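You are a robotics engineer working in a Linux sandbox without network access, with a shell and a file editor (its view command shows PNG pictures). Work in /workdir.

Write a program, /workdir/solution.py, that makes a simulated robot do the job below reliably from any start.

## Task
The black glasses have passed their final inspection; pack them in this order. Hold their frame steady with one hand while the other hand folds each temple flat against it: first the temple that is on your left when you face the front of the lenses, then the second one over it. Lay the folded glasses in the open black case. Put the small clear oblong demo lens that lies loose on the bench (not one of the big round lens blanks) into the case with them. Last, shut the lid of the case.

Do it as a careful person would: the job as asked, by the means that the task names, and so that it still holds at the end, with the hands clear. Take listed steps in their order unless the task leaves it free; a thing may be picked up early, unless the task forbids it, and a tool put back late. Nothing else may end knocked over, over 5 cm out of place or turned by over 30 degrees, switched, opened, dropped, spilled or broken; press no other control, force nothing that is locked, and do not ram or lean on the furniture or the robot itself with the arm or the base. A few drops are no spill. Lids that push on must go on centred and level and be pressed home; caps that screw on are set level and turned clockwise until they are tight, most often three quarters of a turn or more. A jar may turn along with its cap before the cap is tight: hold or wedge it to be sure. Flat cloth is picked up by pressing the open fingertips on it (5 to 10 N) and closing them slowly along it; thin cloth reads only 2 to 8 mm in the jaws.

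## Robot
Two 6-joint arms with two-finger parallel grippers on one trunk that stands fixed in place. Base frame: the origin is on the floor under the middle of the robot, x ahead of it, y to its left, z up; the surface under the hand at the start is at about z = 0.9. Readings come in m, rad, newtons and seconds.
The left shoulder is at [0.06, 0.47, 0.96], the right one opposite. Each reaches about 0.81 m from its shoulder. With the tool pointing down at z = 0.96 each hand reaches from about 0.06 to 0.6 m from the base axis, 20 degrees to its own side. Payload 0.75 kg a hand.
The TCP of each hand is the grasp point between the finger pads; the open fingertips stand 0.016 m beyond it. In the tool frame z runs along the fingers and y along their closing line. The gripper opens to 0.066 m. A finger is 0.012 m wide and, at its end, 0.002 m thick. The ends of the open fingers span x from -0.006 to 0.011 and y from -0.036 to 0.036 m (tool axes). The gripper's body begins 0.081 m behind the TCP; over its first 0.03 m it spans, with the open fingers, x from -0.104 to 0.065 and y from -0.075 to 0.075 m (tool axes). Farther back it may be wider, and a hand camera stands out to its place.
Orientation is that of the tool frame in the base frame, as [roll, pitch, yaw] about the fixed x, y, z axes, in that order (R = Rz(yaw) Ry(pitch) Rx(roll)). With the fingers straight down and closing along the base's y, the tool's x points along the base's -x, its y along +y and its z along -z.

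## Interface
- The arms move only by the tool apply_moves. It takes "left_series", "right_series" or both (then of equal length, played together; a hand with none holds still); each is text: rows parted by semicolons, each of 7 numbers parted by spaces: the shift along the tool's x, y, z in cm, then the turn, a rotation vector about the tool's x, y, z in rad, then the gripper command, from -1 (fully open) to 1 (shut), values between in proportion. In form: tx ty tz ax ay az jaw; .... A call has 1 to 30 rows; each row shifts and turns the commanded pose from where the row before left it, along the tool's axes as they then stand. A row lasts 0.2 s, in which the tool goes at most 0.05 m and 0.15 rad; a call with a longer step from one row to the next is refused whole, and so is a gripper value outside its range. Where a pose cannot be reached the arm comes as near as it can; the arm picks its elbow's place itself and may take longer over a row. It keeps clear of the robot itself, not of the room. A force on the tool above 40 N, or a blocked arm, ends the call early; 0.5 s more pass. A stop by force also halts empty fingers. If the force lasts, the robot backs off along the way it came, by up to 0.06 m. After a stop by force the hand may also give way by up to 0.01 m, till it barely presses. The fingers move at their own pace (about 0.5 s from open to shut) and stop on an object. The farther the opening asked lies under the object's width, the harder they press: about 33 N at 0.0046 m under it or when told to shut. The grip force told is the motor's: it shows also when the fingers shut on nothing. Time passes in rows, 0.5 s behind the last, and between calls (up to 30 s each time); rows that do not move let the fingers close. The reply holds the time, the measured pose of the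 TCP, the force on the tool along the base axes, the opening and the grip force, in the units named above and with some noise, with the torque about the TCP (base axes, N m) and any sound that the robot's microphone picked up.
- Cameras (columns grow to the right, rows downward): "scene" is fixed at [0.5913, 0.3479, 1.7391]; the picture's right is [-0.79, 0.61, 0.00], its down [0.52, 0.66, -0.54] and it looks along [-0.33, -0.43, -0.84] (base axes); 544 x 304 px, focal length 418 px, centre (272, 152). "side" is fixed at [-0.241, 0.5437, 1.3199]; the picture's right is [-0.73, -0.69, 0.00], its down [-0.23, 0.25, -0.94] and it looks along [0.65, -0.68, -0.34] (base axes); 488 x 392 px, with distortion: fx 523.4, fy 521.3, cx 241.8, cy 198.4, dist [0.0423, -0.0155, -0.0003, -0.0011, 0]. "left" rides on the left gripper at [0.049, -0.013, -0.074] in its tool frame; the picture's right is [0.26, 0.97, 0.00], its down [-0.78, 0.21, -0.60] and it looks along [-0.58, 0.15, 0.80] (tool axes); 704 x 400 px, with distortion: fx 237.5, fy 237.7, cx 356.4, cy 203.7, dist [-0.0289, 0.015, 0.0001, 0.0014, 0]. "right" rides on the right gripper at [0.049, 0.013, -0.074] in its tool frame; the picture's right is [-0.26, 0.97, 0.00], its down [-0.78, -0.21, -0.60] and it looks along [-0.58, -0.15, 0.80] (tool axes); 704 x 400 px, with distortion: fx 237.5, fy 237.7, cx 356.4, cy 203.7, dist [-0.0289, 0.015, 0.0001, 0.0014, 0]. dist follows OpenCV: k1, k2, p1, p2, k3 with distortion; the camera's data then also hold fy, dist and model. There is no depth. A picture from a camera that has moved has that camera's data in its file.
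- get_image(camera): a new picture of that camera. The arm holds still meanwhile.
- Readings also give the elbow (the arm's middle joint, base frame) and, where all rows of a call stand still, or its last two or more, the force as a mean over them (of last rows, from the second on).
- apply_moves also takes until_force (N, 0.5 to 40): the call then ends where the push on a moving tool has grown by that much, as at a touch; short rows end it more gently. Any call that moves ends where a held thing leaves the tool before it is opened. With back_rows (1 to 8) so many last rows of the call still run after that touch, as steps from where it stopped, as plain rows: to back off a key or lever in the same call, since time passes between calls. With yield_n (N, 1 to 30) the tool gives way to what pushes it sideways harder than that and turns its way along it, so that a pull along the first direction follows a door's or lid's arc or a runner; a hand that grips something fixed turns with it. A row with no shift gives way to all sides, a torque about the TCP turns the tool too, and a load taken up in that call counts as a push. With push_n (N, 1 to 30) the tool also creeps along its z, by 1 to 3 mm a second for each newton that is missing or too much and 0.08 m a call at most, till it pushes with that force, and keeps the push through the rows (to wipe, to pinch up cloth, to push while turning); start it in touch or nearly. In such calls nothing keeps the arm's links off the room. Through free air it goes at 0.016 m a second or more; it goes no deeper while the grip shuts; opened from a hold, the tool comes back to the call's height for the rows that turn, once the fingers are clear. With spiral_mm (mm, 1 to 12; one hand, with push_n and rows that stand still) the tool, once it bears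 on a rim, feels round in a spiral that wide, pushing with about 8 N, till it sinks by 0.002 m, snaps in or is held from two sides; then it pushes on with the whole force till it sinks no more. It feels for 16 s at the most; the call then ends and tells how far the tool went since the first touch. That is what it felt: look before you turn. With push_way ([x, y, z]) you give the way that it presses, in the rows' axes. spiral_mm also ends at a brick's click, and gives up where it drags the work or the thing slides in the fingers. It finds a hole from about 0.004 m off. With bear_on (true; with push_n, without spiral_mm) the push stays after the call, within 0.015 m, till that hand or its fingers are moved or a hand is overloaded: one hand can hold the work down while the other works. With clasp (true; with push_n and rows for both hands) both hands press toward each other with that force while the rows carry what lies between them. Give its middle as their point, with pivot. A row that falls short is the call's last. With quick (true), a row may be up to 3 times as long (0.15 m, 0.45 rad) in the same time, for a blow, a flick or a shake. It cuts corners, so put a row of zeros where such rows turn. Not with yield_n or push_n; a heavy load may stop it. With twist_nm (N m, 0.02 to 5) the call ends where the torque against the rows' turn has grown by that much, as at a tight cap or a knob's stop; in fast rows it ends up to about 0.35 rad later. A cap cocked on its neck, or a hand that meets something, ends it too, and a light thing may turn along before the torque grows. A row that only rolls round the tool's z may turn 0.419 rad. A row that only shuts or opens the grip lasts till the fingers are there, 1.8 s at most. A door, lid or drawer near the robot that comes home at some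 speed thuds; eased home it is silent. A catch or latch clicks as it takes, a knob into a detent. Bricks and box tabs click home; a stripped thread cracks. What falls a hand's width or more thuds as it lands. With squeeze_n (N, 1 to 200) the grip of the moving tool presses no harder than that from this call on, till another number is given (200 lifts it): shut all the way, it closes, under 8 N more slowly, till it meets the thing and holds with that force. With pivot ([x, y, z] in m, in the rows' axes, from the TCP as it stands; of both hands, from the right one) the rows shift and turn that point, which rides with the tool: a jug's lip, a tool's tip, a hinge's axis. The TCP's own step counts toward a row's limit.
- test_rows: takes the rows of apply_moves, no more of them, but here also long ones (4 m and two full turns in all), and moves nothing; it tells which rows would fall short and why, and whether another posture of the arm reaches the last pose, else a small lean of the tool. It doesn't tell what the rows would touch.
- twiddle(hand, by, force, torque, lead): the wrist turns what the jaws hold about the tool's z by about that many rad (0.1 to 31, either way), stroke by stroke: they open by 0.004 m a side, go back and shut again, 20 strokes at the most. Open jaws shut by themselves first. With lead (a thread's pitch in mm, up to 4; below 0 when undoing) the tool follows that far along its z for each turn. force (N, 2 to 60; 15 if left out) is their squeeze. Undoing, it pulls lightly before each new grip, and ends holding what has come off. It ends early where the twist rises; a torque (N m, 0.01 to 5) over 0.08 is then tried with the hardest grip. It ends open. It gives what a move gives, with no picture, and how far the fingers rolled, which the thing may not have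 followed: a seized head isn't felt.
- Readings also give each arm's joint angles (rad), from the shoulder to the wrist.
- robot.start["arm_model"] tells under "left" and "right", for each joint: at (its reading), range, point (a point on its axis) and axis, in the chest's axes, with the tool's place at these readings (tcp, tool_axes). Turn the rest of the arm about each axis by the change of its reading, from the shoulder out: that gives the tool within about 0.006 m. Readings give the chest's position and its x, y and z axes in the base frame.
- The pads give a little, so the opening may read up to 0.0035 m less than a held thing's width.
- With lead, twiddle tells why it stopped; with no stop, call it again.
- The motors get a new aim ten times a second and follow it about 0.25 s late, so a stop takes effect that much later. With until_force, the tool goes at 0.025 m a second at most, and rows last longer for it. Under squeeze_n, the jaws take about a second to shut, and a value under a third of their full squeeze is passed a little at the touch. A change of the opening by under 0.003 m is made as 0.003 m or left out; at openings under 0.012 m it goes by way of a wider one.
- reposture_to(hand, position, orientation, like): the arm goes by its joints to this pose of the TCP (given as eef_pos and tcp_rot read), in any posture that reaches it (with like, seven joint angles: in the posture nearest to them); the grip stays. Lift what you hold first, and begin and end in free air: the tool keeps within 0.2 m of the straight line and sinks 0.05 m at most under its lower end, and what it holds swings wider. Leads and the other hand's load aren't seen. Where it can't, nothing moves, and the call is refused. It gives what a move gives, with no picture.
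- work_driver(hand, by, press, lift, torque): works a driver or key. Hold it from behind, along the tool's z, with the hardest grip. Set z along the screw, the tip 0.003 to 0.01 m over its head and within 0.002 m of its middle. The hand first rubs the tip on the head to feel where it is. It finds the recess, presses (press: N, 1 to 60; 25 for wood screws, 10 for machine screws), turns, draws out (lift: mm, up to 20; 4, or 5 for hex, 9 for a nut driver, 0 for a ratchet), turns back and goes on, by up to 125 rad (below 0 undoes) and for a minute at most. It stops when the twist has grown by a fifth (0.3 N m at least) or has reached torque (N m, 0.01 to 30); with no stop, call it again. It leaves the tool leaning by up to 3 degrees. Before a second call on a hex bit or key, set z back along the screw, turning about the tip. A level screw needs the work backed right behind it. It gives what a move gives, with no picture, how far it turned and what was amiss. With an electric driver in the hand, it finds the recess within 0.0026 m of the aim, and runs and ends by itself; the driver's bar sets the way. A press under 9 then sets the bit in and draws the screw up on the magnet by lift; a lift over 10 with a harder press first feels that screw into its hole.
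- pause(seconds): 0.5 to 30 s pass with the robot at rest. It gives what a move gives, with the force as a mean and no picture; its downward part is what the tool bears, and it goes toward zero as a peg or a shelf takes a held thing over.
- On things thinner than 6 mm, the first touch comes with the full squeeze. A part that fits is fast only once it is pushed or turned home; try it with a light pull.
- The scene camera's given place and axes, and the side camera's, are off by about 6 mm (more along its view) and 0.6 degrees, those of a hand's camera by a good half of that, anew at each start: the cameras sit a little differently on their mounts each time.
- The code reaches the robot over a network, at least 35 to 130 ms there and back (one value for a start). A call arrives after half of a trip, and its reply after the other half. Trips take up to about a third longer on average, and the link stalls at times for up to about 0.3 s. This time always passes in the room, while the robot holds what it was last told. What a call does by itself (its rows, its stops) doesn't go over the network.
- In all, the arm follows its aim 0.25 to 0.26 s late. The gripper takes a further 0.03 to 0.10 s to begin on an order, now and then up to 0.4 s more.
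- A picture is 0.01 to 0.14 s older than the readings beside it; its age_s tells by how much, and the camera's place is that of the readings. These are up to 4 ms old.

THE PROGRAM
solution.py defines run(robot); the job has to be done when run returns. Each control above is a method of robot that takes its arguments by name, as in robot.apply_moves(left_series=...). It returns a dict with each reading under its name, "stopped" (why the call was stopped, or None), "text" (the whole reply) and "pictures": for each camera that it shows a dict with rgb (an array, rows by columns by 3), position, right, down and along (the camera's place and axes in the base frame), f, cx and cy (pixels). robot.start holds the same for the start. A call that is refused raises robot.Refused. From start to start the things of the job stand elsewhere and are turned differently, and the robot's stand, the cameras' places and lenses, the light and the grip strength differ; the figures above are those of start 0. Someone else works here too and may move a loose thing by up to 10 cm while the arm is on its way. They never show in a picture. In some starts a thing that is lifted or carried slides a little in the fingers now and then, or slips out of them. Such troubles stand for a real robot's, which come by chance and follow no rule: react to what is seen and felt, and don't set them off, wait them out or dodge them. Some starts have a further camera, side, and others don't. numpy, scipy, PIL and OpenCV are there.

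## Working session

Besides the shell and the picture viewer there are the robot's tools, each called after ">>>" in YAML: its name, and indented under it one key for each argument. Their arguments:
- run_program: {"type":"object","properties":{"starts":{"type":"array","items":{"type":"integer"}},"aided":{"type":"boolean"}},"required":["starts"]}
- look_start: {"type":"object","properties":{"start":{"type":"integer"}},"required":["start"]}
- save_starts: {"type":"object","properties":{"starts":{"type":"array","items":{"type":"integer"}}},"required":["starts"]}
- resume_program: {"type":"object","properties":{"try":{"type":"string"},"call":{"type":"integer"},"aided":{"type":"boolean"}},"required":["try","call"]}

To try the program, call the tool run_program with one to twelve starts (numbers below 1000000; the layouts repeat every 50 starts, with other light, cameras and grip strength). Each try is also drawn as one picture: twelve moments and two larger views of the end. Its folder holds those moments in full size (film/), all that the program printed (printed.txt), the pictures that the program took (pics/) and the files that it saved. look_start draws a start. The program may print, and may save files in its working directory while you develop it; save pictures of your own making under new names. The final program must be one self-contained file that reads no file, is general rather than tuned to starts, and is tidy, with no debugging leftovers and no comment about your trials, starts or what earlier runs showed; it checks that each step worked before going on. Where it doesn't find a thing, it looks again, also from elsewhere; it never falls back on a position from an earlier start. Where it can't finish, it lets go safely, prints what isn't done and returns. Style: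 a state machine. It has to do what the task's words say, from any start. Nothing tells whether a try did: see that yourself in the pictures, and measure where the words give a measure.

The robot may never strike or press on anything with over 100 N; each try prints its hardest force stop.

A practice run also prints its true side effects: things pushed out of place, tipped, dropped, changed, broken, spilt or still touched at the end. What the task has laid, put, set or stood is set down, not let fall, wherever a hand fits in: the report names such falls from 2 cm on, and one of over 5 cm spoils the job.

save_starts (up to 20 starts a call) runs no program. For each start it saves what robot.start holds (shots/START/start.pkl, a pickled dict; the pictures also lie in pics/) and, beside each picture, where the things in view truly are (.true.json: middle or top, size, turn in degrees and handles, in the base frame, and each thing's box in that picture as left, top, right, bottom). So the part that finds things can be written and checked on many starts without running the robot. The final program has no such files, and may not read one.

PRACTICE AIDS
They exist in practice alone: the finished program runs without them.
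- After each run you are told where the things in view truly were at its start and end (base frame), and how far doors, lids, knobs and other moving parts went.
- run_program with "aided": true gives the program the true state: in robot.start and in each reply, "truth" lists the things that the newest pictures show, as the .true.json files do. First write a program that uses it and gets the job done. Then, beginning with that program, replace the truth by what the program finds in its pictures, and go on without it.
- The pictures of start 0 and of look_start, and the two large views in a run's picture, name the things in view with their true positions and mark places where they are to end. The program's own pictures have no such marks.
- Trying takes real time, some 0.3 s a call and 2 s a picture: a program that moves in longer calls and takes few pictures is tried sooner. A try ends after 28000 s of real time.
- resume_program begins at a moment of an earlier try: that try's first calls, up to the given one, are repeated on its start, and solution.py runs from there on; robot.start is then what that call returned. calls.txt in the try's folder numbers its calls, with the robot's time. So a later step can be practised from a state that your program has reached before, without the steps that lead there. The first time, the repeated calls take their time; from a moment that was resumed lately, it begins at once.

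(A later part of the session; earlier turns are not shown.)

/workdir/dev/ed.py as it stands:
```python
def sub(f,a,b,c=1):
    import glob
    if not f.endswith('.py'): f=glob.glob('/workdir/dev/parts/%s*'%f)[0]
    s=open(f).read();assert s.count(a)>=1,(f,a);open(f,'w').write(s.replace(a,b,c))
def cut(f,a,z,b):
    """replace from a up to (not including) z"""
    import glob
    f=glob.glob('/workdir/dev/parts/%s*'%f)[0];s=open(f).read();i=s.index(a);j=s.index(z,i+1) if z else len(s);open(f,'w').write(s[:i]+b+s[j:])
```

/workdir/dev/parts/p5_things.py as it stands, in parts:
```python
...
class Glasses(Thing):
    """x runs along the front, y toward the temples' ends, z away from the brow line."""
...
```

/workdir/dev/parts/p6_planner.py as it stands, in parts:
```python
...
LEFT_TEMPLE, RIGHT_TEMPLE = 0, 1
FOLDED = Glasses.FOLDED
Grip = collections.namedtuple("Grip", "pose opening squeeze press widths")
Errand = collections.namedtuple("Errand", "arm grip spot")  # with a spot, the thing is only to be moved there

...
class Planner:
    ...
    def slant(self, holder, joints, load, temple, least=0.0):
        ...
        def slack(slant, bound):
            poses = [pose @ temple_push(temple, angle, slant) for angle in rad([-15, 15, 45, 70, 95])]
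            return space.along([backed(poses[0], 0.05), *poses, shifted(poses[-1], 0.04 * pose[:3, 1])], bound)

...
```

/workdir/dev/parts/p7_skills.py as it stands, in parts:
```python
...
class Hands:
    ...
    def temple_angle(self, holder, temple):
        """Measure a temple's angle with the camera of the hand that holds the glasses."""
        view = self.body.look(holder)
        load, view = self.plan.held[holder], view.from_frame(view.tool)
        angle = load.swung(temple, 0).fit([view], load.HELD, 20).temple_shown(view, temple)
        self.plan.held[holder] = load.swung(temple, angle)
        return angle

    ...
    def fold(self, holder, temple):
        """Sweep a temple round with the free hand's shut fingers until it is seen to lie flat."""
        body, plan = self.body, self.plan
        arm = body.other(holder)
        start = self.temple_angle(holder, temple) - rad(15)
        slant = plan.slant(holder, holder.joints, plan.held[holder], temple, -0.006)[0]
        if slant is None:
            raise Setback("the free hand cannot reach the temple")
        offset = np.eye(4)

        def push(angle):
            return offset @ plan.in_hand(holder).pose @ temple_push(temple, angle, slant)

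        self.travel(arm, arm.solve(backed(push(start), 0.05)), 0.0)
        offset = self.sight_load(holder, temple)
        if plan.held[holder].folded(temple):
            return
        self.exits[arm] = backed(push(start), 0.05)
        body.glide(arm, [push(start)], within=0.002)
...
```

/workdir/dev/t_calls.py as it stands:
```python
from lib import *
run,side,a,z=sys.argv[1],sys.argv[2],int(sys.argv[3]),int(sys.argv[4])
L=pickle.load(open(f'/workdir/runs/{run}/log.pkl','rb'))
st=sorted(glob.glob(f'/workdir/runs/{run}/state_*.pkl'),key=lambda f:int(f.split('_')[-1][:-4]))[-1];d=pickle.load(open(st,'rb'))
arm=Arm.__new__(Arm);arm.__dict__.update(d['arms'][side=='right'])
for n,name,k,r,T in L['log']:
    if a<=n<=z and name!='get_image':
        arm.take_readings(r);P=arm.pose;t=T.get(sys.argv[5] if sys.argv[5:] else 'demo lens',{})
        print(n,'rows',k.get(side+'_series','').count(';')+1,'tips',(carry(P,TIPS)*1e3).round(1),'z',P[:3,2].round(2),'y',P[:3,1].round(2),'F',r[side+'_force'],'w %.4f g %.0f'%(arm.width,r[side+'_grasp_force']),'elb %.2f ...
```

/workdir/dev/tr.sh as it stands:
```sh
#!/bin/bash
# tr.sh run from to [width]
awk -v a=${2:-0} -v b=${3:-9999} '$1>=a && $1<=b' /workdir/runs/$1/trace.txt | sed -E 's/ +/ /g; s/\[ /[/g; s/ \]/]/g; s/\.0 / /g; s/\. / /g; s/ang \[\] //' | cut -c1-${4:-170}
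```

View /workdir/dev/m.png

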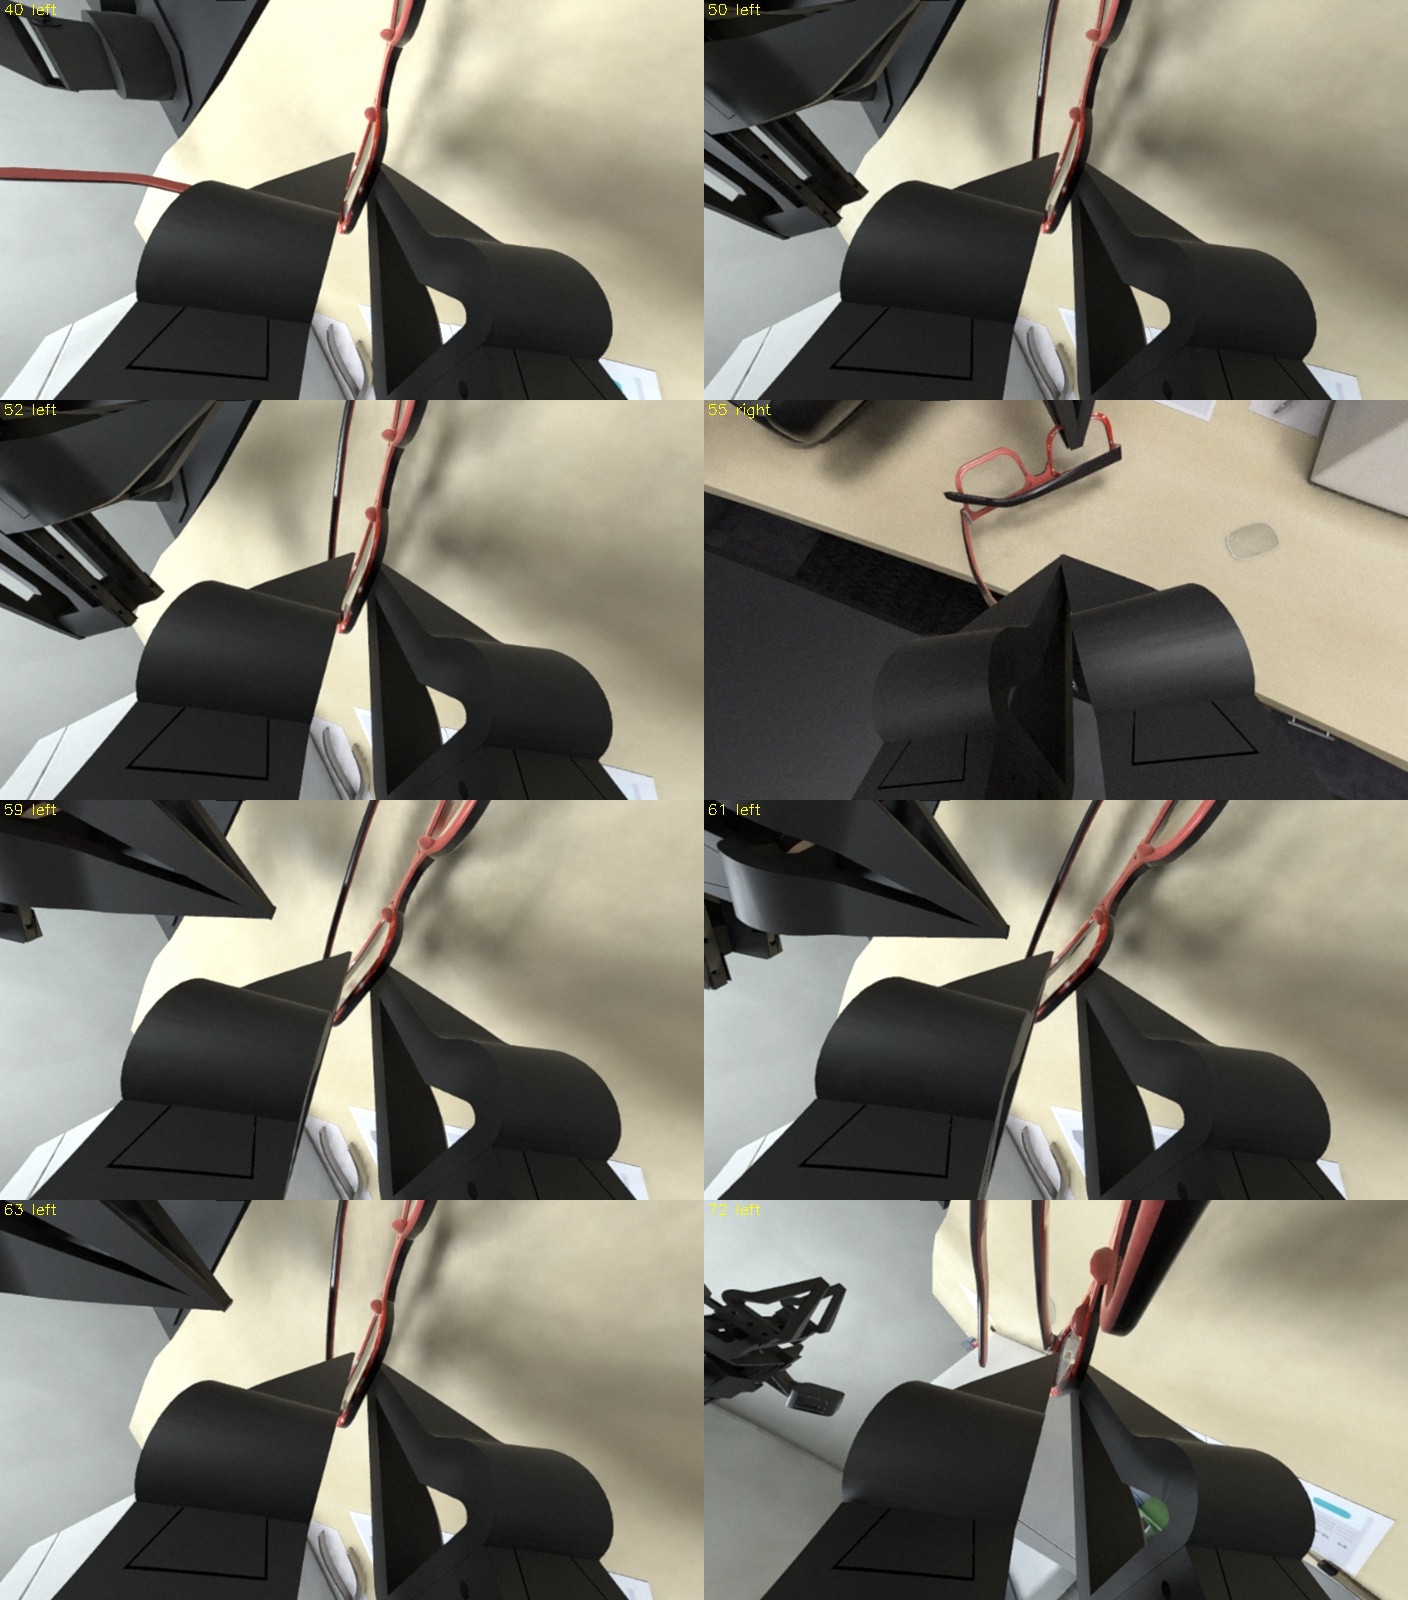

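```bash
cd /workdir/dev; cp -r parts parts_v5; python3 - <<'E'
from ed import *
sub('p7','''        start = self.temple_angle(holder, temple) - rad(15)
        slant =''','''        slant =''')
sub('p7','''        offset = np.eye(4)

        def push''','''        start, offset = SWEEP[0], np.eye(4)

        def push''')
sub('p6','for angle in rad([-15, 15, 45, 70, 95])]','for angle in SWEEP]')
sub('p6','FOLDED = Glasses.FOLDED\n','FOLDED = Glasses.FOLDED\nSWEEP = rad([-15, 15, 45, 70, 95])  # angles that the folding fingers go through\n')
E
cat t_grips.py; python3 t_grips.py 027; grep -n "TAKE_LENS\|PRINT\|STOPPED" /workdir/runs/029_start{67,59,61}/trace.txt | cut -c1-220
```

```text
from lib import *
for run in sorted(glob.glob('/workdir/runs/0[12]*')):
    if not os.path.exists(run+'/log.pkl') or (sys.argv[1:] and os.path.basename(run)<sys.argv[1]): continue
    L=pickle.load(open(run+'/log.pkl','rb'));S=sorted(glob.glob(run+'/state_*.pkl'),key=lambda f:int(f.split('_')[-1][:-4]))
    if not S: continue
    d=pickle.load(open(S[-1],'rb'));log=L['log']
    for i,(n,name,k,r,T) in enumerate(log):
        if k.get('squeeze_n')==14 and log[i-1][2].get('squeeze_n')!=14 and 'demo lens' in T:
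            side='left' if 'left_series' in k else 'right';arm=Arm.__new__(Arm);arm.__dict__.update(d['arms'][side=='right'])
            arm.take_readings(log[i-1][3]);P=arm.pose;t0=log[i-1][4]['demo lens'];t1=log[min(i+1,len(log)-1)][4]['demo lens']
            f=[f for f in L['fits'] if f[0]<n and f[2]=='Lens' and f[1]=='track'][-1];tips=carry(P,TIPS)-f[3][:3,3]
            arm.take_readings(r);t2=carry(arm.pose,TIPS)-f[3][:3,3]
            fw=unit(np.cross(P[:3,1],UP));fw*=np.sign(fw@P[:3,2]+1e-9);mv=(np.array(t1['centre'])-t0['centre'])*1e3
            print(os.path.basename(run),n,side,'lean %2.0f'%deg(np.arccos(-P[2,2])),'cam %s'%('up' if P[2,0]>0 else 'dn'),'along' if abs(P[:3,1]@f[3][:3,0])>.7 else 'cross','tips fw %.1f>%.1f side %.1f z %.1f'%(tips@fw*1e3,t2@fw*1e3,tips@P[:3,1]*1e3,tips[2]*1e3),'Fz',log[i-1][3][side+'_force'][2],'w %.1f'%(r[side+'_gripper_width']*1e3),'moved fw %.0f'%(mv@fw))
027_start14 96 right lean 21 cam up along tips fw 7.8>9.9 side -0.8 z 0.3 Fz 18.1 w 51.2 moved fw 1
027_start14 121 left lean  1 cam up along tips fw -0.2>2.2 side 1.1 z -1.7 Fz 12.7 w 51.2 moved fw 1
027_start18 93 right lean 21 cam dn cross tips fw 8.8>9.5 side 0.9 z 0.9 Fz 11.7 w 31.0 moved fw 0
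027_start18 115 left lean 10 cam up along tips fw 2.6>3.2 side -0.2 z -0.9 Fz 15.9 w 51.2 moved fw 0
027_start19 108 right lean  0 cam up along tips fw -1.7>-1.9 side 0.8 z -1.9 Fz 15.7 w 51.2 moved fw 0
027_start19 131 left lean  9 cam dn along tips fw 2.4>1.8 side -1.1 z -0.6 Fz 11.8 w 51.2 moved fw 1
027_start24 93 right lean  1 cam up along tips fw -0.5>-0.5 side -2.0 z -1.8 Fz 12.0 w 51.2 moved fw -0
027_start24 114 left lean 11 cam up along tips fw 4.1>4.9 side 1.0 z -0.4 Fz 15.9 w 51.2 moved fw 0
027_start27 145 right lean 31 cam up cross tips fw 8.3>8.9 side -1.5 z 0.8 Fz 11.9 w 30.8 moved fw 0
027_start27 171 left lean 20 cam up along tips fw 6.9>9.8 side -0.4 z 0.2 Fz 7.5 w 51.1 moved fw 2
027_start28 89 right lean  0 cam dn cross tips fw 0.3>1.2 side -0.1 z -1.4 Fz 19.9 w 31.3 moved fw 1
027_start28 114 left lean  1 cam up along tips fw -0.1>0.2 side 1.8 z -1.6 Fz 17.7 w 51.2 moved fw 1
027_start37 96 right lean  1 cam dn cross tips fw 0.5>1.3 side 0.9 z -1.1 Fz 19.1 w 31.2 moved fw 1
027_start37 127 left lean  1 cam dn along tips fw 2.0>2.6 side 0.7 z -1.1 Fz 9.5 w 51.2 moved fw 0
027_start38 143 right lean 31 cam dn cross tips fw 9.1>11.6 side -0.1 z 2.6 Fz 8.5 w 30.8 moved fw 1
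027_start38 165 left lean 20 cam dn along tips fw 6.4>8.5 side 0.1 z 0.6 Fz 11.9 w 51.4 moved fw 2
028_start50 99 right lean  1 cam dn cross tips fw -0.1>0.4 side 0.2 z -0.4 Fz 20.6 w 31.3 moved fw -0
028_start50 135 right lean  0 cam up cross tips fw -0.0>0.2 side -0.2 z -0.6 Fz 8.5 w 31.3 moved fw 0
028_start50 163 left lean 10 cam dn along tips fw 4.1>6.5 side -0.2 z -0.7 Fz 14.6 w 0.0 moved fw 16
028_start50 181 left lean 10 cam dn along tips fw 2.3>6.2 side 0.1 z -0.4 Fz 7.5 w 0.0 moved fw 18
028_start50 202 right lean  1 cam dn cross tips fw 0.4>0.8 side 0.7 z -0.3 Fz 16.4 w 31.3 moved fw 0
028_start50 229 left lean  1 cam up along tips fw 0.3>-1.1 side 2.2 z -2.1 Fz 15.9 w 51.2 moved fw -1
028_start52 97 right lean  0 cam dn cross tips fw -0.1>-0.3 side 0.9 z -1.3 Fz 15.9 w 31.3 moved fw -1
028_start52 119 left lean 20 cam dn along tips fw 6.5>6.0 side -1.5 z 0.7 Fz 17.3 w 51.3 moved fw -0
028_start53 88 right lean  0 cam dn cross tips fw 0.9>1.2 side -0.3 z -1.2 Fz 18.9 w 31.2 moved fw 0
028_start53 110 left lean 10 cam up along tips fw 4.7>5.0 side 0.1 z -1.0 Fz 11.1 w 50.8 moved fw 0
028_start54 97 right lean 20 cam up along tips fw 8.7>10.0 side 0.3 z 0.6 Fz 15.4 w 49.8 moved fw 0
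028_start54 117 left lean 10 cam up along tips fw 3.5>4.1 side -0.1 z -0.4 Fz 18.9 w 51.0 moved fw -2
028_start55 92 right lean  0 cam up along tips fw -0.7>-0.3 side 1.2 z -1.0 Fz 19.6 w 51.2 moved fw -0
028_start55 115 left lean 20 cam dn along tips fw 7.9>8.8 side 0.8 z 0.3 Fz 12.5 w 51.0 moved fw -0
028_start56 125 right lean 30 cam up cross tips fw 9.8>10.1 side -0.0 z 1.8 Fz 9.9 w 31.0 moved fw 0
028_start56 153 left lean  1 cam up along tips fw 0.3>1.5 side 0.2 z -1.7 Fz 12.7 w 51.1 moved fw -0
028_start57 110 right lean  0 cam up along tips fw -1.1>-0.8 side -0.4 z -1.2 Fz 21.9 w 51.2 moved fw -0
028_start57 135 left lean  9 cam dn along tips fw 3.5>6.1 side 1.1 z -1.5 Fz 16.3 w 51.2 moved fw 2
028_start60 170 right lean 20 cam dn along tips fw 8.1>8.2 side 0.6 z 0.2 Fz 11.8 w 51.0 moved fw -1
028_start60 194 left lean 30 cam dn along tips fw 5.0>6.7 side -0.7 z 2.4 Fz 17.3 w 51.2 moved fw 1
028_start74 100 right lean  1 cam dn cross tips fw 0.9>2.5 side -0.8 z -0.8 Fz 18.6 w 31.3 moved fw 1
028_start74 123 left lean  1 cam up along tips fw 1.1>1.8 side -1.1 z -1.2 Fz 20.2 w 51.0 moved fw 0
029_start51 132 right lean 20 cam up cross tips fw 8.4>10.4 side -0.8 z -0.6 Fz 17.0 w 31.0 moved fw 1
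029_start51 152 left lean 10 cam up along tips fw 3.7>4.7 side 1.0 z -1.1 Fz 14.3 w 51.2 moved fw 1
029_start57 95 right lean  1 cam dn cross tips fw 0.9>1.3 side -0.3 z -0.5 Fz 20.2 w 31.1 moved fw 0
029_start57 116 left lean 10 cam dn along tips fw 3.4>5.5 side 0.8 z -0.9 Fz 17.3 w 51.2 moved fw 1
029_start58 115 right lean  1 cam dn cross tips fw -0.3>-0.3 side -0.5 z -0.8 Fz 20.1 w 31.4 moved fw 0
029_start58 144 left lean  1 cam dn along tips fw 0.8>1.3 side 0.6 z -1.6 Fz 8.9 w 51.0 moved fw 0
029_start59 99 right lean 20 cam dn along tips fw 7.3>9.6 side 0.1 z 1.7 Fz 18.1 w 0.0 moved fw -55
029_start59 118 right lean  0 cam up cross tips fw -0.0>1.2 side -0.1 z -0.6 Fz 20.9 w 31.2 moved fw 1
029_start59 149 left lean 10 cam up along tips fw 4.5>6.5 side 0.1 z -0.6 Fz 12.1 w 51.2 moved fw 1
029_start61 130 right lean 29 cam up along tips fw 7.9>12.7 side -1.4 z 1.8 Fz 6.6 w 0.0 moved fw -15
029_start61 164 right lean 30 cam up along tips fw 9.9>12.5 side -0.3 z 1.6 Fz 6.8 w 0.0 moved fw -14
029_start61 183 right lean 30 cam dn along tips fw 9.5>11.9 side -0.4 z 1.9 Fz 6.8 w 0.0 moved fw -23
029_start61 202 right lean 10 cam up along tips fw 5.2>7.8 side 1.0 z -0.8 Fz 15.5 w 51.1 moved fw 2
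029_start61 228 left lean 10 cam up along tips fw 3.5>5.0 side 0.7 z -0.0 Fz 16.9 w 51.1 moved fw 1
029_start62 97 right lean  0 cam up cross tips fw -0.2>0.3 side 0.1 z -1.3 Fz 17.8 w 31.2 moved fw 0
029_start62 118 left lean  0 cam dn along tips fw 1.0>1.0 side 2.1 z -2.1 Fz 14.0 w 51.2 moved fw -1
029_start63 105 right lean  0 cam dn cross tips fw 0.1>-0.3 side -0.5 z -1.1 Fz 17.5 w 31.4 moved fw -0
029_start63 126 left lean  1 cam dn along tips fw 0.1>1.1 side 1.2 z -0.3 Fz 16.7 w 51.1 moved fw 0
029_start65 91 right lean 11 cam up cross tips fw 3.7>5.8 side -0.6 z -0.8 Fz 16.8 w 31.2 moved fw 1
029_start65 113 left lean  9 cam up along tips fw 4.1>5.5 side -1.1 z -0.6 Fz 16.0 w 51.3 moved fw 1
029_start66 88 right lean 21 cam dn cross tips fw 7.7>8.7 side -0.5 z 1.2 Fz 12.9 w 31.0 moved fw 0
029_start66 108 left lean 10 cam up along tips fw 4.6>5.1 side 1.2 z -1.0 Fz 16.0 w 51.2 moved fw -3
029_start67 96 right lean 21 cam up along tips fw 7.1>7.8 side -0.0 z -0.1 Fz 19.3 w 51.7 moved fw -10
029_start67 105 right lean 20 cam dn along tips fw 7.8>8.5 side 0.6 z 0.6 Fz 21.8 w 51.1 moved fw 1
/workdir/runs/029_start67/trace.txt:35:  88  178 TAKE_LENS cpu 47 | sses [374 111 921] y-180.0 t0 l 89.0 r 85.2 lens [ 370 -327  902] y53.0 t0 case [369  97 915] y-1.0 t0 b 138.0
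/workdir/runs/029_start67/trace.txt:39:  96  191 STOPPED stopped in row 1 (right hand): the force on the tool passed its limit at 40 N (the readings are from after the stop); the commanded pose is now the measured one
/workdir/runs/029_start67/trace.txt:40:  96  191 PRINT TAKE_LENS: a move was cut short: stopped in row 1 (right hand): the force on the tool passed its limit at 40 N (the readings are from after the stop); the commanded 
/workdir/runs/029_start67/trace.txt:42:  97  193 TAKE_LENS cpu 47 | sses [374 111 921] y-180.0 t0 l 89.0 r 85.2 lens [ 362 -321  930] y53.0 t1 case [369  97 915] y-1.0 t0 b 138.0
/workdir/runs/029_start67/trace.txt:70: 165  304 PRINT The glasses and the lens are packed.
/workdir/runs/029_start59/trace.txt:36:  91  184 TAKE_LENS cpu 46 | sses [440 261 921] y67.0 t0 l 89.0 r 85.1 lens [ 428 -222  902] y-41.0 t0 case [430 262 915] y68.0 t0 b 138.0
/workdir/runs/029_start59/trace.txt:40: 101  206 PRINT TAKE_LENS: the grip has missed: the fingers stopped 0 mm apart
/workdir/runs/029_start59/trace.txt:42: 102  207 TAKE_LENS cpu 47 | sses [440 261 921] y67.0 t0 l 89.0 r 85.1 lens [ 387 -259  902] y-100.0 t0 case [430 262 915] y68.0 t0 b 138.0
/workdir/runs/029_start59/trace.txt:45: 104  210 PRINT TAKE_LENS: lost track of the demo lens: seen elsewhere
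/workdir/runs/029_start59/trace.txt:48: 110  221 TAKE_LENS cpu 50 | sses [440 261 921] y67.0 t0 l 89.0 r 85.1 lens [ 387 -259  902] y-100.0 t0 case [430 262 915] y68.0 t0 b 138.0
/workdir/runs/029_start59/trace.txt:58: 135  252 TAKE_LENS cpu 52 | sses [440 261 921] y67.0 t0 l 89.0 r 85.1 lens [359   0 902] y-100.0 t0 case [430 262 915] y68.0 t0 b 138.0
/workdir/runs/029_start59/trace.txt:86: 207  370 PRINT The glasses and the lens are packed.
/workdir/runs/029_start61/trace.txt:45: 119  217 TAKE_LENS cpu 46 | sses [505 315 921] y173.0 t0 l 89.0 r 85.2 lens [ 532 -277  902] y-110.0 t0 case [507 307 915] y-8.0 t0 b 138.0
/workdir/runs/029_start61/trace.txt:49: 132  247 PRINT TAKE_LENS: the grip has missed: the fingers stopped 0 mm apart
/workdir/runs/029_start61/trace.txt:51: 133  248 TAKE_LENS cpu 49 | sses [505 315 921] y173.0 t0 l 89.0 r 85.2 lens [ 519 -268  902] y-83.0 t0 case [507 307 915] y-8.0 t0 b 138.0
/workdir/runs/029_start61/trace.txt:52: 133  248 PRINT TAKE_LENS: there is no clear way to take the demo lens
/workdir/runs/029_start61/trace.txt:55: 147  280 TAKE_LENS cpu 50 | sses [505 315 921] y173.0 t0 l 89.0 r 85.2 lens [ 519 -268  902] y-83.0 t0 case [507 307 915] y-8.0 t0 b 138.0
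/workdir/runs/029_start61/trace.txt:58: 151  297 PRINT TAKE_LENS: lost track of the demo lens: seen elsewhere
/workdir/runs/029_start61/trace.txt:61: 157  308 TAKE_LENS cpu 52 | sses [505 315 921] y173.0 t0 l 89.0 r 85.2 lens [ 519 -268  902] y-83.0 t0 case [507 307 915] y-8.0 t0 b 138.0
/workdir/runs/029_start61/trace.txt:65: 166  328 PRINT TAKE_LENS: the grip has missed: the fingers stopped 0 mm apart
/workdir/runs/029_start61/trace.txt:67: 167  330 TAKE_LENS cpu 54 | sses [505 315 921] y173.0 t0 l 89.0 r 85.2 lens [ 504 -264  902] y-57.0 t0 case [507 307 915] y-8.0 t0 b 138.0
/workdir/runs/029_start61/trace.txt:70: 169  333 PRINT TAKE_LENS: lost track of the demo lens: seen elsewhere
/workdir/runs/029_start61/trace.txt:73: 176  345 TAKE_LENS cpu 56 | sses [505 315 921] y173.0 t0 l 89.0 r 85.2 lens [ 504 -264  902] y-57.0 t0 case [507 307 915] y-8.0 t0 b 138.0
/workdir/runs/029_start61/trace.txt:77: 185  364 PRINT TAKE_LENS: the grip has missed: the fingers stopped 0 mm apart
/workdir/runs/029_start61/trace.txt:79: 186  365 TAKE_LENS cpu 58 | sses [505 315 921] y173.0 t0 l 89.0 r 85.2 lens [ 481 -270  902] y-101.0 t0 case [507 307 915] y-8.0 t0 b 138.0
/workdir/runs/029_start61/trace.txt:82: 188  371 PRINT TAKE_LENS: lost track of the demo lens: seen elsewhere
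/workdir/runs/029_start61/trace.txt:85: 194  378 TAKE_LENS cpu 61 | sses [505 315 921] y173.0 t0 l 89.0 r 85.2 lens [ 481 -270  902] y-101.0 t0 case [507 307 915] y-8.0 t0 b 138.0
/workdir/runs/029_start61/trace.txt:95: 214  404 TAKE_LENS cpu 63 | sses [505 315 921] y173.0 t0 l 89.0 r 85.2 lens [396  -4 902] y-101.0 t0 case [507 307 915] y-8.0 t0 b 138.0
/workdir/runs/029_start61/trace.txt:123: 281  532 PRINT The glasses and the lens are packed.
```

```bash
cd /workdir/dev; python3 t_calls.py 029_start67 right 92 108; echo; python3 t_calls.py 029_start59 right 95 101; echo;  python3 t_calls.py 029_start61 right 126 132;  python3 t_calls.py 029_start61 right 160 166; python3 t_calls.py 029_start61 right 180 185; echo; python3 t_calls.py 028_start50 left 159 165;  python3 t_calls.py 028_start50 left 177 183; ./tr.sh 029_start67 88 108 160
```

```text
92 rows 2 tips [ 371.8 -325.8  928.8] z [ 0.28 -0.2  -0.94] y [-0.61 -0.79 -0.01] F [-9.3, -5.1, -2.5] w 0.0660 g 0 elb 2.08 [ 370. -327.  902.] 53.0 0
94 rows 4 tips [ 377.7 -331.   910.1] z [ 0.28 -0.2  -0.94] y [-0.6 -0.8 -0. ] F [0.3, 1.0, 7.3] w 0.0660 g 0 elb 2.11 [ 370. -327.  902.] 53.0 0
95 rows 4 tips [ 378.8 -331.4  902.1] z [ 0.28 -0.21 -0.94] y [-0.6 -0.8 -0. ] F [-2.1, 4.5, 19.3] w 0.0660 g 0 elb 2.12 [ 370. -327.  902.] 53.0 0
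96 rows 2 tips [ 377.8 -334.1  902.3] z [ 0.28 -0.21 -0.94] y [-0.6 -0.8  0. ] F [2.8, 2.1, 3.4] w 0.0517 g 3 elb 2.13 [ 369. -329.  902.] 53.0 0
97 rows 4 tips [ 370.7 -326.2  929.2] z [ 0.28 -0.2  -0.94] y [-0.59 -0.8  -0.  ] F [0.1, -1.0, -9.1] w 0.0511 g 14 elb 2.08 [ 362. -321.  930.] 53.0 1
98 rows 30 tips [ 356.1 -314.3  977.6] z [ 0.28 -0.21 -0.94] y [0.6 0.8 0. ] F [-0.8, -0.5, -8.5] w 0.0660 g 0 elb 1.98 [ 362. -319.  902.] 49.0 0
99 rows 1 tips [ 356.2 -314.2  978. ] z [ 0.28 -0.21 -0.94] y [0.6 0.8 0. ] F [-0.2, -0.3, -7.7] w 0.0660 g 0 elb 1.98 [ 362. -319.  902.] 49.0 0
101 rows 4 tips [ 363.3 -320.3  928.9] z [ 0.27 -0.23 -0.94] y [0.64 0.77 0.  ] F [0.6, 2.1, 7.2] w 0.0660 g 0 elb 2.07 [ 362. -319.  902.] 49.0 0
103 rows 4 tips [ 370.3 -323.6  908.4] z [ 0.27 -0.22 -0.94] y [0.65 0.76 0.  ] F [1.3, 1.9, 6.8] w 0.0660 g 0 elb 2.09 [ 362. -319.  902.] 49.0 0
104 rows 4 tips [ 371.4 -324.7  902.4] z [ 0.26 -0.22 -0.94] y [0.65 0.76 0.  ] F [-0.6, 6.2, 21.8] w 0.0660 g 0 elb 2.10 [ 362. -319.  902.] 49.0 0
105 rows 2 tips [ 371.1 -326.1  902.5] z [ 0.27 -0.22 -0.94] y [0.65 0.76 0.  ] F [-6.6, -3.8, 15.0] w 0.0511 g 14 elb 2.10 [ 362. -320.  902.] 49.0 0
106 rows 2 tips [ 371.2 -326.1  902.5] z [ 0.27 -0.22 -0.94] y [0.65 0.76 0.  ] F [-4.6, -1.3, 16.8] w 0.0511 g 13 elb 2.10 [ 362. -320.  902.] 49.0 0
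107 rows 4 tips [ 361.8 -318.5  932.2] z [ 0.26 -0.22 -0.94] y [ 0.64  0.76 -0.  ] F [0.8, -0.7, -9.2] w 0.0511 g 13 elb 2.06 [ 353. -312.  932.] 49.0 0

95 rows 4 tips [ 431.  -224.1  927.2] z [ 0.23  0.25 -0.94] y [-0.76  0.65 -0.01] F [-0.9, -2.0, 5.0] w 0.0660 g 0 elb 1.83 [ 428. -222.  902.] -41.0 0
97 rows 4 tips [ 435.3 -218.2  906.1] z [ 0.22  0.25 -0.94] y [-0.76  0.66 -0.01] F [0.3, -0.2, 6.3] w 0.0660 g 0 elb 1.84 [ 428. -222.  902.] -41.0 0
98 rows 4 tips [ 435.4 -217.   900.4] z [ 0.23  0.25 -0.94] y [-0.76  0.65 -0.01] F [3.3, -2.0, 18.1] w 0.0660 g 0 elb 1.85 [ 428. -222.  902.] -41.0 0
99 rows 2 tips [ 427.8 -207.3  900. ] z [ 0.22  0.26 -0.94] y [-0.76  0.65  0.  ] F [-7.3, 3.3, 14.9] w 0.0000 g 21 elb 1.85 [ 387. -259.  902.] -100.0 0
100 rows 2 tips [ 427.  -206.4  906.2] z [ 0.22  0.25 -0.94] y [-0.76  0.65 -0.  ] F [1.1, -0.1, -9.1] w 0.0000 g 21 elb 1.84 [ 387. -259.  902.] -100.0 0
101 rows 2 tips [ 427.1 -205.4  907.8] z [ 0.22  0.26 -0.94] y [-0.76  0.65 -0.  ] F [7.3, 3.5, -5.4] w 0.0660 g 0 elb 1.84 [ 387. -259.  902.] -100.0 0

126 rows 2 tips [ 534.3 -274.2  904.6] z [ 0.45 -0.15 -0.88] y [-0.34 -0.94 -0.01] F [14.0, 10.2, -2.4] w 0.0655 g 0 elb 1.62 [ 532. -277.  902.] -110.0 0
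127 rows 2 tips [ 537.7 -271.3  909.9] z [ 0.46 -0.15 -0.87] y [-0.34 -0.94 -0.02] F [7.5, 3.7, -5.2] w 0.0655 g 0 elb 1.61 [ 532. -277.  902.] -110.0 0
128 rows 2 tips [ 534.6 -273.9  907. ] z [ 0.46 -0.16 -0.87] y [-0.33 -0.94 -0.01] F [13.7, 7.9, -3.6] w 0.0655 g 0 elb 1.62 [ 532. -277.  902.] -110.0 0
129 rows 4 tips [ 539.3 -272.6  901.5] z [ 0.46 -0.15 -0.87] y [-0.34 -0.94 -0.01] F [-16.6, -4.5, 6.6] w 0.0659 g 0 elb 1.61 [ 532. -277.  902.] -110.0 0
130 rows 2 tips [ 543.7 -274.7  901.3] z [ 0.46 -0.16 -0.87] y [-0.34 -0.94 -0.02] F [-5.5, -4.2, 4.2] w 0.0000 g 5 elb 1.60 [ 519. -268.  902.] -83.0 0
131 rows 2 tips [ 543.3 -273.7  908.4] z [ 0.46 -0.15 -0.88] y [-0.34 -0.94 -0.02] F [0.5, 1.0, -8.9] w 0.0000 g 5 elb 1.58 [ 519. -268.  902.] -83.0 0
132 rows 2 tips [ 543.6 -273.9  909.3] z [ 0.46 -0.15 -0.88] y [-0.34 -0.94 -0.02] F [5.3, 4.4, -4.8] w 0.0659 g 0 elb 1.58 [ 519. -268.  902.] -83.0 0
160 rows 4 tips [ 511.4 -263.1  927.8] z [ 0.49  0.06 -0.87] y [ 0.12 -0.99 -0.  ] F [-11.1, -6.3, 0.5] w 0.0659 g 0 elb 1.80 [ 519. -268.  902.] -83.0 0
162 rows 4 tips [ 523.8 -261.8  908.3] z [ 0.5   0.07 -0.87] y [ 0.13 -0.99  0.  ] F [-9.6, -5.6, 2.0] w 0.0659 g 0 elb 1.78 [ 519. -268.  902.] -83.0 0
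163 rows 4 tips [ 528.2 -260.4  901.4] z [ 0.5   0.07 -0.86] y [ 0.12 -0.99 -0.01] F [-7.9, -1.9, 6.8] w 0.0659 g 0 elb 1.78 [ 519. -268.  902.] -83.0 0
164 rows 2 tips [ 531.3 -265.   901.2] z [ 0.5   0.07 -0.86] y [ 0.12 -0.99 -0.01] F [-8.0, -6.7, 3.3] w 0.0000 g 13 elb 1.77 [ 504. -264.  902.] -56.0 0
165 rows 2 tips [ 530.  -264.8  908.1] z [ 0.49  0.07 -0.87] y [ 0.12 -0.99 -0.02] F [0.3, 0.5, -9.3] w 0.0000 g 13 elb 1.77 [ 504. -264.  902.] -57.0 0
166 rows 2 tips [ 530.3 -265.5  909.7] z [ 0.49  0.07 -0.87] y [ 0.12 -0.99 -0.01] F [-0.5, 0.2, -7.5] w 0.0659 g 0 elb 1.76 [ 504. -264.  902.] -57.0 0
181 rows 4 tips [ 507.3 -257.6  909. ] z [ 0.42  0.26 -0.87] y [-0.55  0.84 -0.01] F [-11.1, -6.9, 1.2] w 0.0659 g 0 elb 1.83 [ 504. -264.  902.] -57.0 0
182 rows 4 tips [ 511.5 -254.1  901.8] z [ 0.43  0.26 -0.87] y [-0.54  0.84 -0.01] F [-14.8, -9.5, 6.8] w 0.0659 g 0 elb 1.82 [ 504. -264.  902.] -57.0 0
183 rows 2 tips [ 510.1 -247.5  901.4] z [ 0.42  0.27 -0.87] y [-0.55  0.84 -0.01] F [-11.0, -3.5, 3.3] w 0.0000 g 26 elb 1.82 [ 481. -270.  902.] -101.0 0
184 rows 2 tips [ 510.3 -247.8  908.2] z [ 0.43  0.26 -0.87] y [-0.54  0.84 -0.02] F [0.1, -0.9, -9.0] w 0.0000 g 26 elb 1.80 [ 481. -270.  902.] -101.0 0
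185 rows 2 tips [ 510.5 -248.8  908. ] z [ 0.43  0.25 -0.87] y [-0.55  0.84 -0.02] F [2.4, 0.9, 1.7] w 0.0659 g 0 elb 1.80 [ 481. -270.  902.] -101.0 0

159 rows 4 tips [330.5   4.5 930.4] z [ 0.07 -0.16 -0.99] y [0.94 0.35 0.01] F [0.8, -2.8, 5.7] w 0.0660 g 0 elb 1.16 [330.  -2. 902.] -160.0 0
161 rows 4 tips [332.8   2.8 909.8] z [ 0.07 -0.15 -0.99] y [0.93 0.36 0.01] F [1.1, -3.0, 6.7] w 0.0660 g 0 elb 1.19 [330.  -2. 902.] -160.0 0
162 rows 4 tips [332.1   0.5 901.9] z [ 0.07 -0.16 -0.99] y [0.94 0.35 0.01] F [7.2, -7.4, 14.6] w 0.0657 g 0 elb 1.19 [330.  -2. 902.] -160.0 0
163 rows 2 tips [330.5  -2.7 903.8] z [ 0.07 -0.17 -0.98] y [0.94 0.35 0.  ] F [6.3, -10.9, 15.6] w 0.0000 g 4 elb 1.19 [330. -19. 902.] -158.0 0
164 rows 2 tips [327.4  -3.2 912. ] z [ 0.06 -0.17 -0.98] y [0.94 0.34 0.  ] F [1.2, -1.7, -8.7] w 0.0000 g 2 elb 1.18 [330. -19. 902.] -158.0 0
165 rows 2 tips [327.   -3.9 914.5] z [ 0.06 -0.17 -0.98] y [0.94 0.34 0.  ] F [6.4, -9.9, -3.6] w 0.0660 g 0 elb 1.17 [330. -19. 902.] -158.0 0
177 rows 4 tips [329.9 -11.2 929.1] z [ 0.07 -0.16 -0.99] y [0.92 0.39 0.01] F [2.2, -3.3, 5.5] w 0.0660 g 0 elb 1.07 [330. -19. 902.] -158.0 0
179 rows 4 tips [331.2 -14.9 909.3] z [ 0.07 -0.16 -0.99] y [0.92 0.39 0.01] F [1.9, -3.1, 5.9] w 0.0660 g 0 elb 1.09 [330. -19. 902.] -158.0 0
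180 rows 4 tips [331.5 -14.7 901.6] z [ 0.07 -0.15 -0.99] y [0.92 0.39 0.01] F [-7.1, 14.3, 7.5] w 0.0660 g 0 elb 1.10 [330. -19. 902.] -158.0 0
181 rows 2 tips [331.4 -18.9 903.4] z [ 0.08 -0.17 -0.98] y [0.92 0.39 0.  ] F [2.7, -6.8, 12.4] w 0.0000 g 2 elb 1.10 [335. -36. 902.] -157.0 0
182 rows 2 tips [330.9 -19.9 912.4] z [ 0.08 -0.18 -0.98] y [0.92 0.4  0.  ] F [0.4, 0.9, -8.2] w 0.0000 g 0 elb 1.09 [335. -36. 902.] -157.0 0
183 rows 2 tips [331.5 -21.3 916.3] z [ 0.09 -0.18 -0.98] y [0.92 0.4  0.01] F [1.6, -2.3, -5.7] w 0.0660 g 0 elb 1.08 [335. -36. 902.] -157.0 0
 88 178 track Case [371.4 96.1 915.4] rot [-0.6 0.6 -0.9] ang [138.1] sup 0.77/492 newest 0.72/164
 88 178 packed Glasses [4.7 13.5 6.8] rot [-1.3 -0.1 -178.5] ang [88.8 85.4] 0.79
 88 178 TAKE_LENS cpu 47 | sses [374 111 921] y-180 t0 l 89 r 85.2 lens [370 -327 902] y53 t0 case [369 97 915] y-1 t0 b 138.0
 88 178 errand right lean 20 
 90 184 track Lens [373.3 -327.3 902.] rot [-0.3 -0.1 53.1] sup 0.92/80 newest 0.92/80
 93 187 track Lens [373.1 -327.2 902.1] rot [-0.5 -0.2 53.2] sup 0.93/160 newest 0.89/80
 96 191 STOPPED stopped in row 1 (right hand): the force on the tool passed its limit at 40 N (the readings are from after the stop); the commanded pose is now 
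 96 191 PRINT TAKE_LENS: a move was cut short: stopped in row 1 (right hand): the force on the tool passed its limit at 40 N (the readings are from after the st
 96 191 RECOVER cpu 47 | sses [374 111 921] y-180 t0 l 89 r 85.2 lens [369 -329 902] y53 t0 case [369 97 915] y-1 t0 b 138.0
 97 193 TAKE_LENS cpu 47 | sses [374 111 921] y-180 t0 l 89 r 85.2 lens [362 -321 930] y53 t1 case [369 97 915] y-1 t0 b 138.0
 97 193 errand right lean 20 
 100 200 track Lens [365.1 -320.2 901.7] rot [-0.4 -0.2 49.9] sup 0.92/80 newest 0.92/80
 102 202 track Lens [365.1 -320.1 901.8] rot [-0.1 -0.1 49.8] sup 0.94/160 newest 0.91/80
 106 208 grasp right 0.0511
 108 209 load Lens [10.9 -0 13.5] rot [-160 0 90.] sup 0.78/70 w 0.0511 err [2 -1 0.] tilt 0/0
 108 209 STOW_LENS cpu 48 | sses [374 111 921] y-180 t0 l 89 r 85.2 lens [353 -312 932] y49 t0 case [369 97 915] y-1 t0 b 138.0
```

```bash
cd /workdir/dev; cat x_lens.py; cat mk.sh; sed -n 80,140p spy.py; cat ed.py
```

```text
def _exp(job):
    h,p,b=job.hands,job.plan,job.body;arm=b.right
    h.park(b.left)
    g0=next(g for g in lens_grips(True) if p.grip_slack(arm,p.things[Lens],g,0)>.008)
    h.close_in(arm,lambda:p.things[Lens].pose@g0.pose,lambda v:h.track(Lens,v))
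    off=p.things[Lens].pose[:3,3]-SPY.truth['demo lens']['centre'];home=p.things[Lens].pose[:3,3].copy()
    def now():
        T=SPY.truth['demo lens'];return frame(rz(rad(T['yaw'])),np.array(T['centre'])+off)
    def grip(quarter,lean,fw,squeeze,press,to=None):
        L=now();opts=[]
        for q in (quarter,quarter+2):
            for s in (1,-1):
                ax=L[:3,:3]@rz(q*np.pi/2)@ry(s*rad(lean))@DOWN;f=unit(ax[:,2]*[1,1,0])
                P=at_tips(ax,L[:3,3]+[0,0,.005*rad(lean)-.0022]+f*fw*(lean>0))
                if leeway(arm.solve(P))>.1: opts.append((f@unit(L[:3,3]-arm.shoulder)+.3*np.random.rand()-.2*abs(arm.solve(P)[5]-arm.joints[5]),P,f))
        _,P,f=max(opts,key=lambda o:o[0]);op=WIDEST if quarter else .052
        h.exits.pop(arm,None);h.travel(arm,arm.solve(backed(P,.03)),op)
        b.glide(arm,[backed(P,.008)],step=.008,within=.002);b.glide(arm,[shifted(P,-press*UP)],step=.005,free=False)
        t=carry(arm.pose,TIPS)-L[:3,3];F=SPY.last['right_force'][2]
        for s in squeeze: b.jaws(arm,0,s)
        w=arm.width;m=now()[:3,3]-L[:3,3];t2=carry(arm.pose,TIPS)-L[:3,3];o=''
        if w>.02:
            b.glide(arm,[backed(P,.015)],step=.008);o='lifted %.0f tilt %s'%((now()[2,3]-L[2,3])*1e3,SPY.truth['demo lens']['tilt'])
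            Q=shifted(P,(home-L[:3,3])*[1,1,0]);b.glide(arm,[shifted(Q,.012*UP),shifted(Q,-.002*UP)],step=.01,free=False)
        b.jaws(arm,op);b.glide(arm,[backed(arm.pose,.03)])
        D('X %s lean %d fw %.0f sq %s pr %.1f cam %s | tips %.1f>%.1f z %.1f F %.0f w %.1f moved %.0f %s'%('along' if quarter else 'cross',lean,fw*1e3,squeeze,press*1e3,'up' if P[2,0]>0 else 'dn',t@f*1e3,t2@f*1e3,t[2]*1e3,F,w*1e3,m@f*1e3,o))
        return w>.02 and abs(m@f)<.006
    for rep in range(2):
      for quarter in (1,0):
        for lean in (30,20):
            for fw,sq,pr in ((0,(14,),.0035),(.004,(14,),.0035),(.008,(14,),.0035),(.004,(5,14),.0035),(.004,(14,),.006)):
                try:
                    if not grip(quarter,lean,fw,sq,pr) and norm(now()[:3,3]-home)>.03: grip(quarter,0,0,(14,),.0035)
                except Setback as e: D('X setback',e)
    return State.DONE
Job.recover=_exp
#!/bin/bash
# mk.sh [run call [exp.py]] : traced build;  mk.sh final : the clean program
cd /workdir/dev
if [ "$1" = final ]; then cat parts/p* > ../solution.py; else cat parts/p* spy.py $3 > ../solution.py; [ -n "$2" ] && echo "RESUME=('$1',$2)" >> ../solution.py; fi
python3 -m py_compile ../solution.py
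    p.grips={A[a]:_G(g) for a,g in d['grips'].items()};h.exits={A[a]:e for a,e in d['exits'].items()};p.missing={type(t):t for t in map(th,d['missing'])}
    e=d['errand'];job.errand=Errand(A[e[0]],e[1] and _G(e[1]),e[2] and th(e[2])) if e else Errand(b.left,None,None)
    return job
for _s in State:
    if _s is not State.DONE:
        def _w(name=_s.name,f=getattr(Job,_s.name.lower())):
            def g(job):
                if SPY: D(name,'cpu %.0f'%_time.process_time(),'|',tru());_snap(job)
                return f(job)
            return g
        setattr(Job,_s.name.lower(),_w())
RESUME=None
def run(robot):
    global SPY
    SPY=Spy(robot);t=_time.time()
    try:
        if RESUME:
            d=_pk.load(open('/workdir/runs/%s/state_%d.pkl'%RESUME,'rb'));job=restore(d,SPY);SPY.n=d['n'];SPY.truth.update(d['truth']);Job.survey=lambda j:State.RECOVER
        else: job=Job(SPY)
        job.run()
    except Exception: D(_tb.format_exc());raise
    finally:
        st={k:v for k,v in robot.start.items() if k!='pictures'};st['pictures']={c:{k:v for k,v in p.items() if k!='rgb'} for c,p in robot.start.get('pictures',{}).items()}
        _pk.dump(dict(start=st,views=VIEWS,log=SPY.log,extra=EXTRA,fits=FITS),open('log.pkl','wb'))
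        D('END real %.0f s, cpu %.0f s'%(_time.time()-t,_time.process_time()),'|',tru());open('trace.txt','w').write('\n'.join(TRACE)+'\n')

def _lt(r,s,goals):
    if r: g,(a,sh)=r;D('  lidgrip goal %.0f shift %.3f phi %.0f cant %.0f'%(np.degrees(a),sh,np.degrees(np.arctan2(g.pose[2,2],g.pose[1,2])),np.degrees(np.arcsin(g.pose[0,2]))))
_after(Planner,'lid_turn',_lt)
_after(Planner,'errand',lambda e,s,t:D('  errand',e.arm.side,'lean %.0f'%np.degrees(np.arccos(-e.grip.pose[2,2])),tell(e.spot) if e.spot else ''))
_after(Hands,'sight_load',lambda o,s,h,t:D('  sight off',((carry(o,s.plan.in_hand(h).pose[:3,3])-s.plan.in_hand(h).pose[:3,3])*1e3).round(),np.degrees(turn_of(o)).round(),np.degrees(s.plan.held[h].angles).round(1)))
def sub(f,a,b,c=1):
    import glob
    if not f.endswith('.py'): f=glob.glob('/workdir/dev/parts/%s*'%f)[0]
    s=open(f).read();assert s.count(a)>=1,(f,a);open(f,'w').write(s.replace(a,b,c))
def cut(f,a,z,b):
    """replace from a up to (not including) z"""
    import glob
    f=glob.glob('/workdir/dev/parts/%s*'%f)[0];s=open(f).read();i=s.index(a);j=s.index(z,i+1) if z else len(s);open(f,'w').write(s[:i]+b+s[j:])
```

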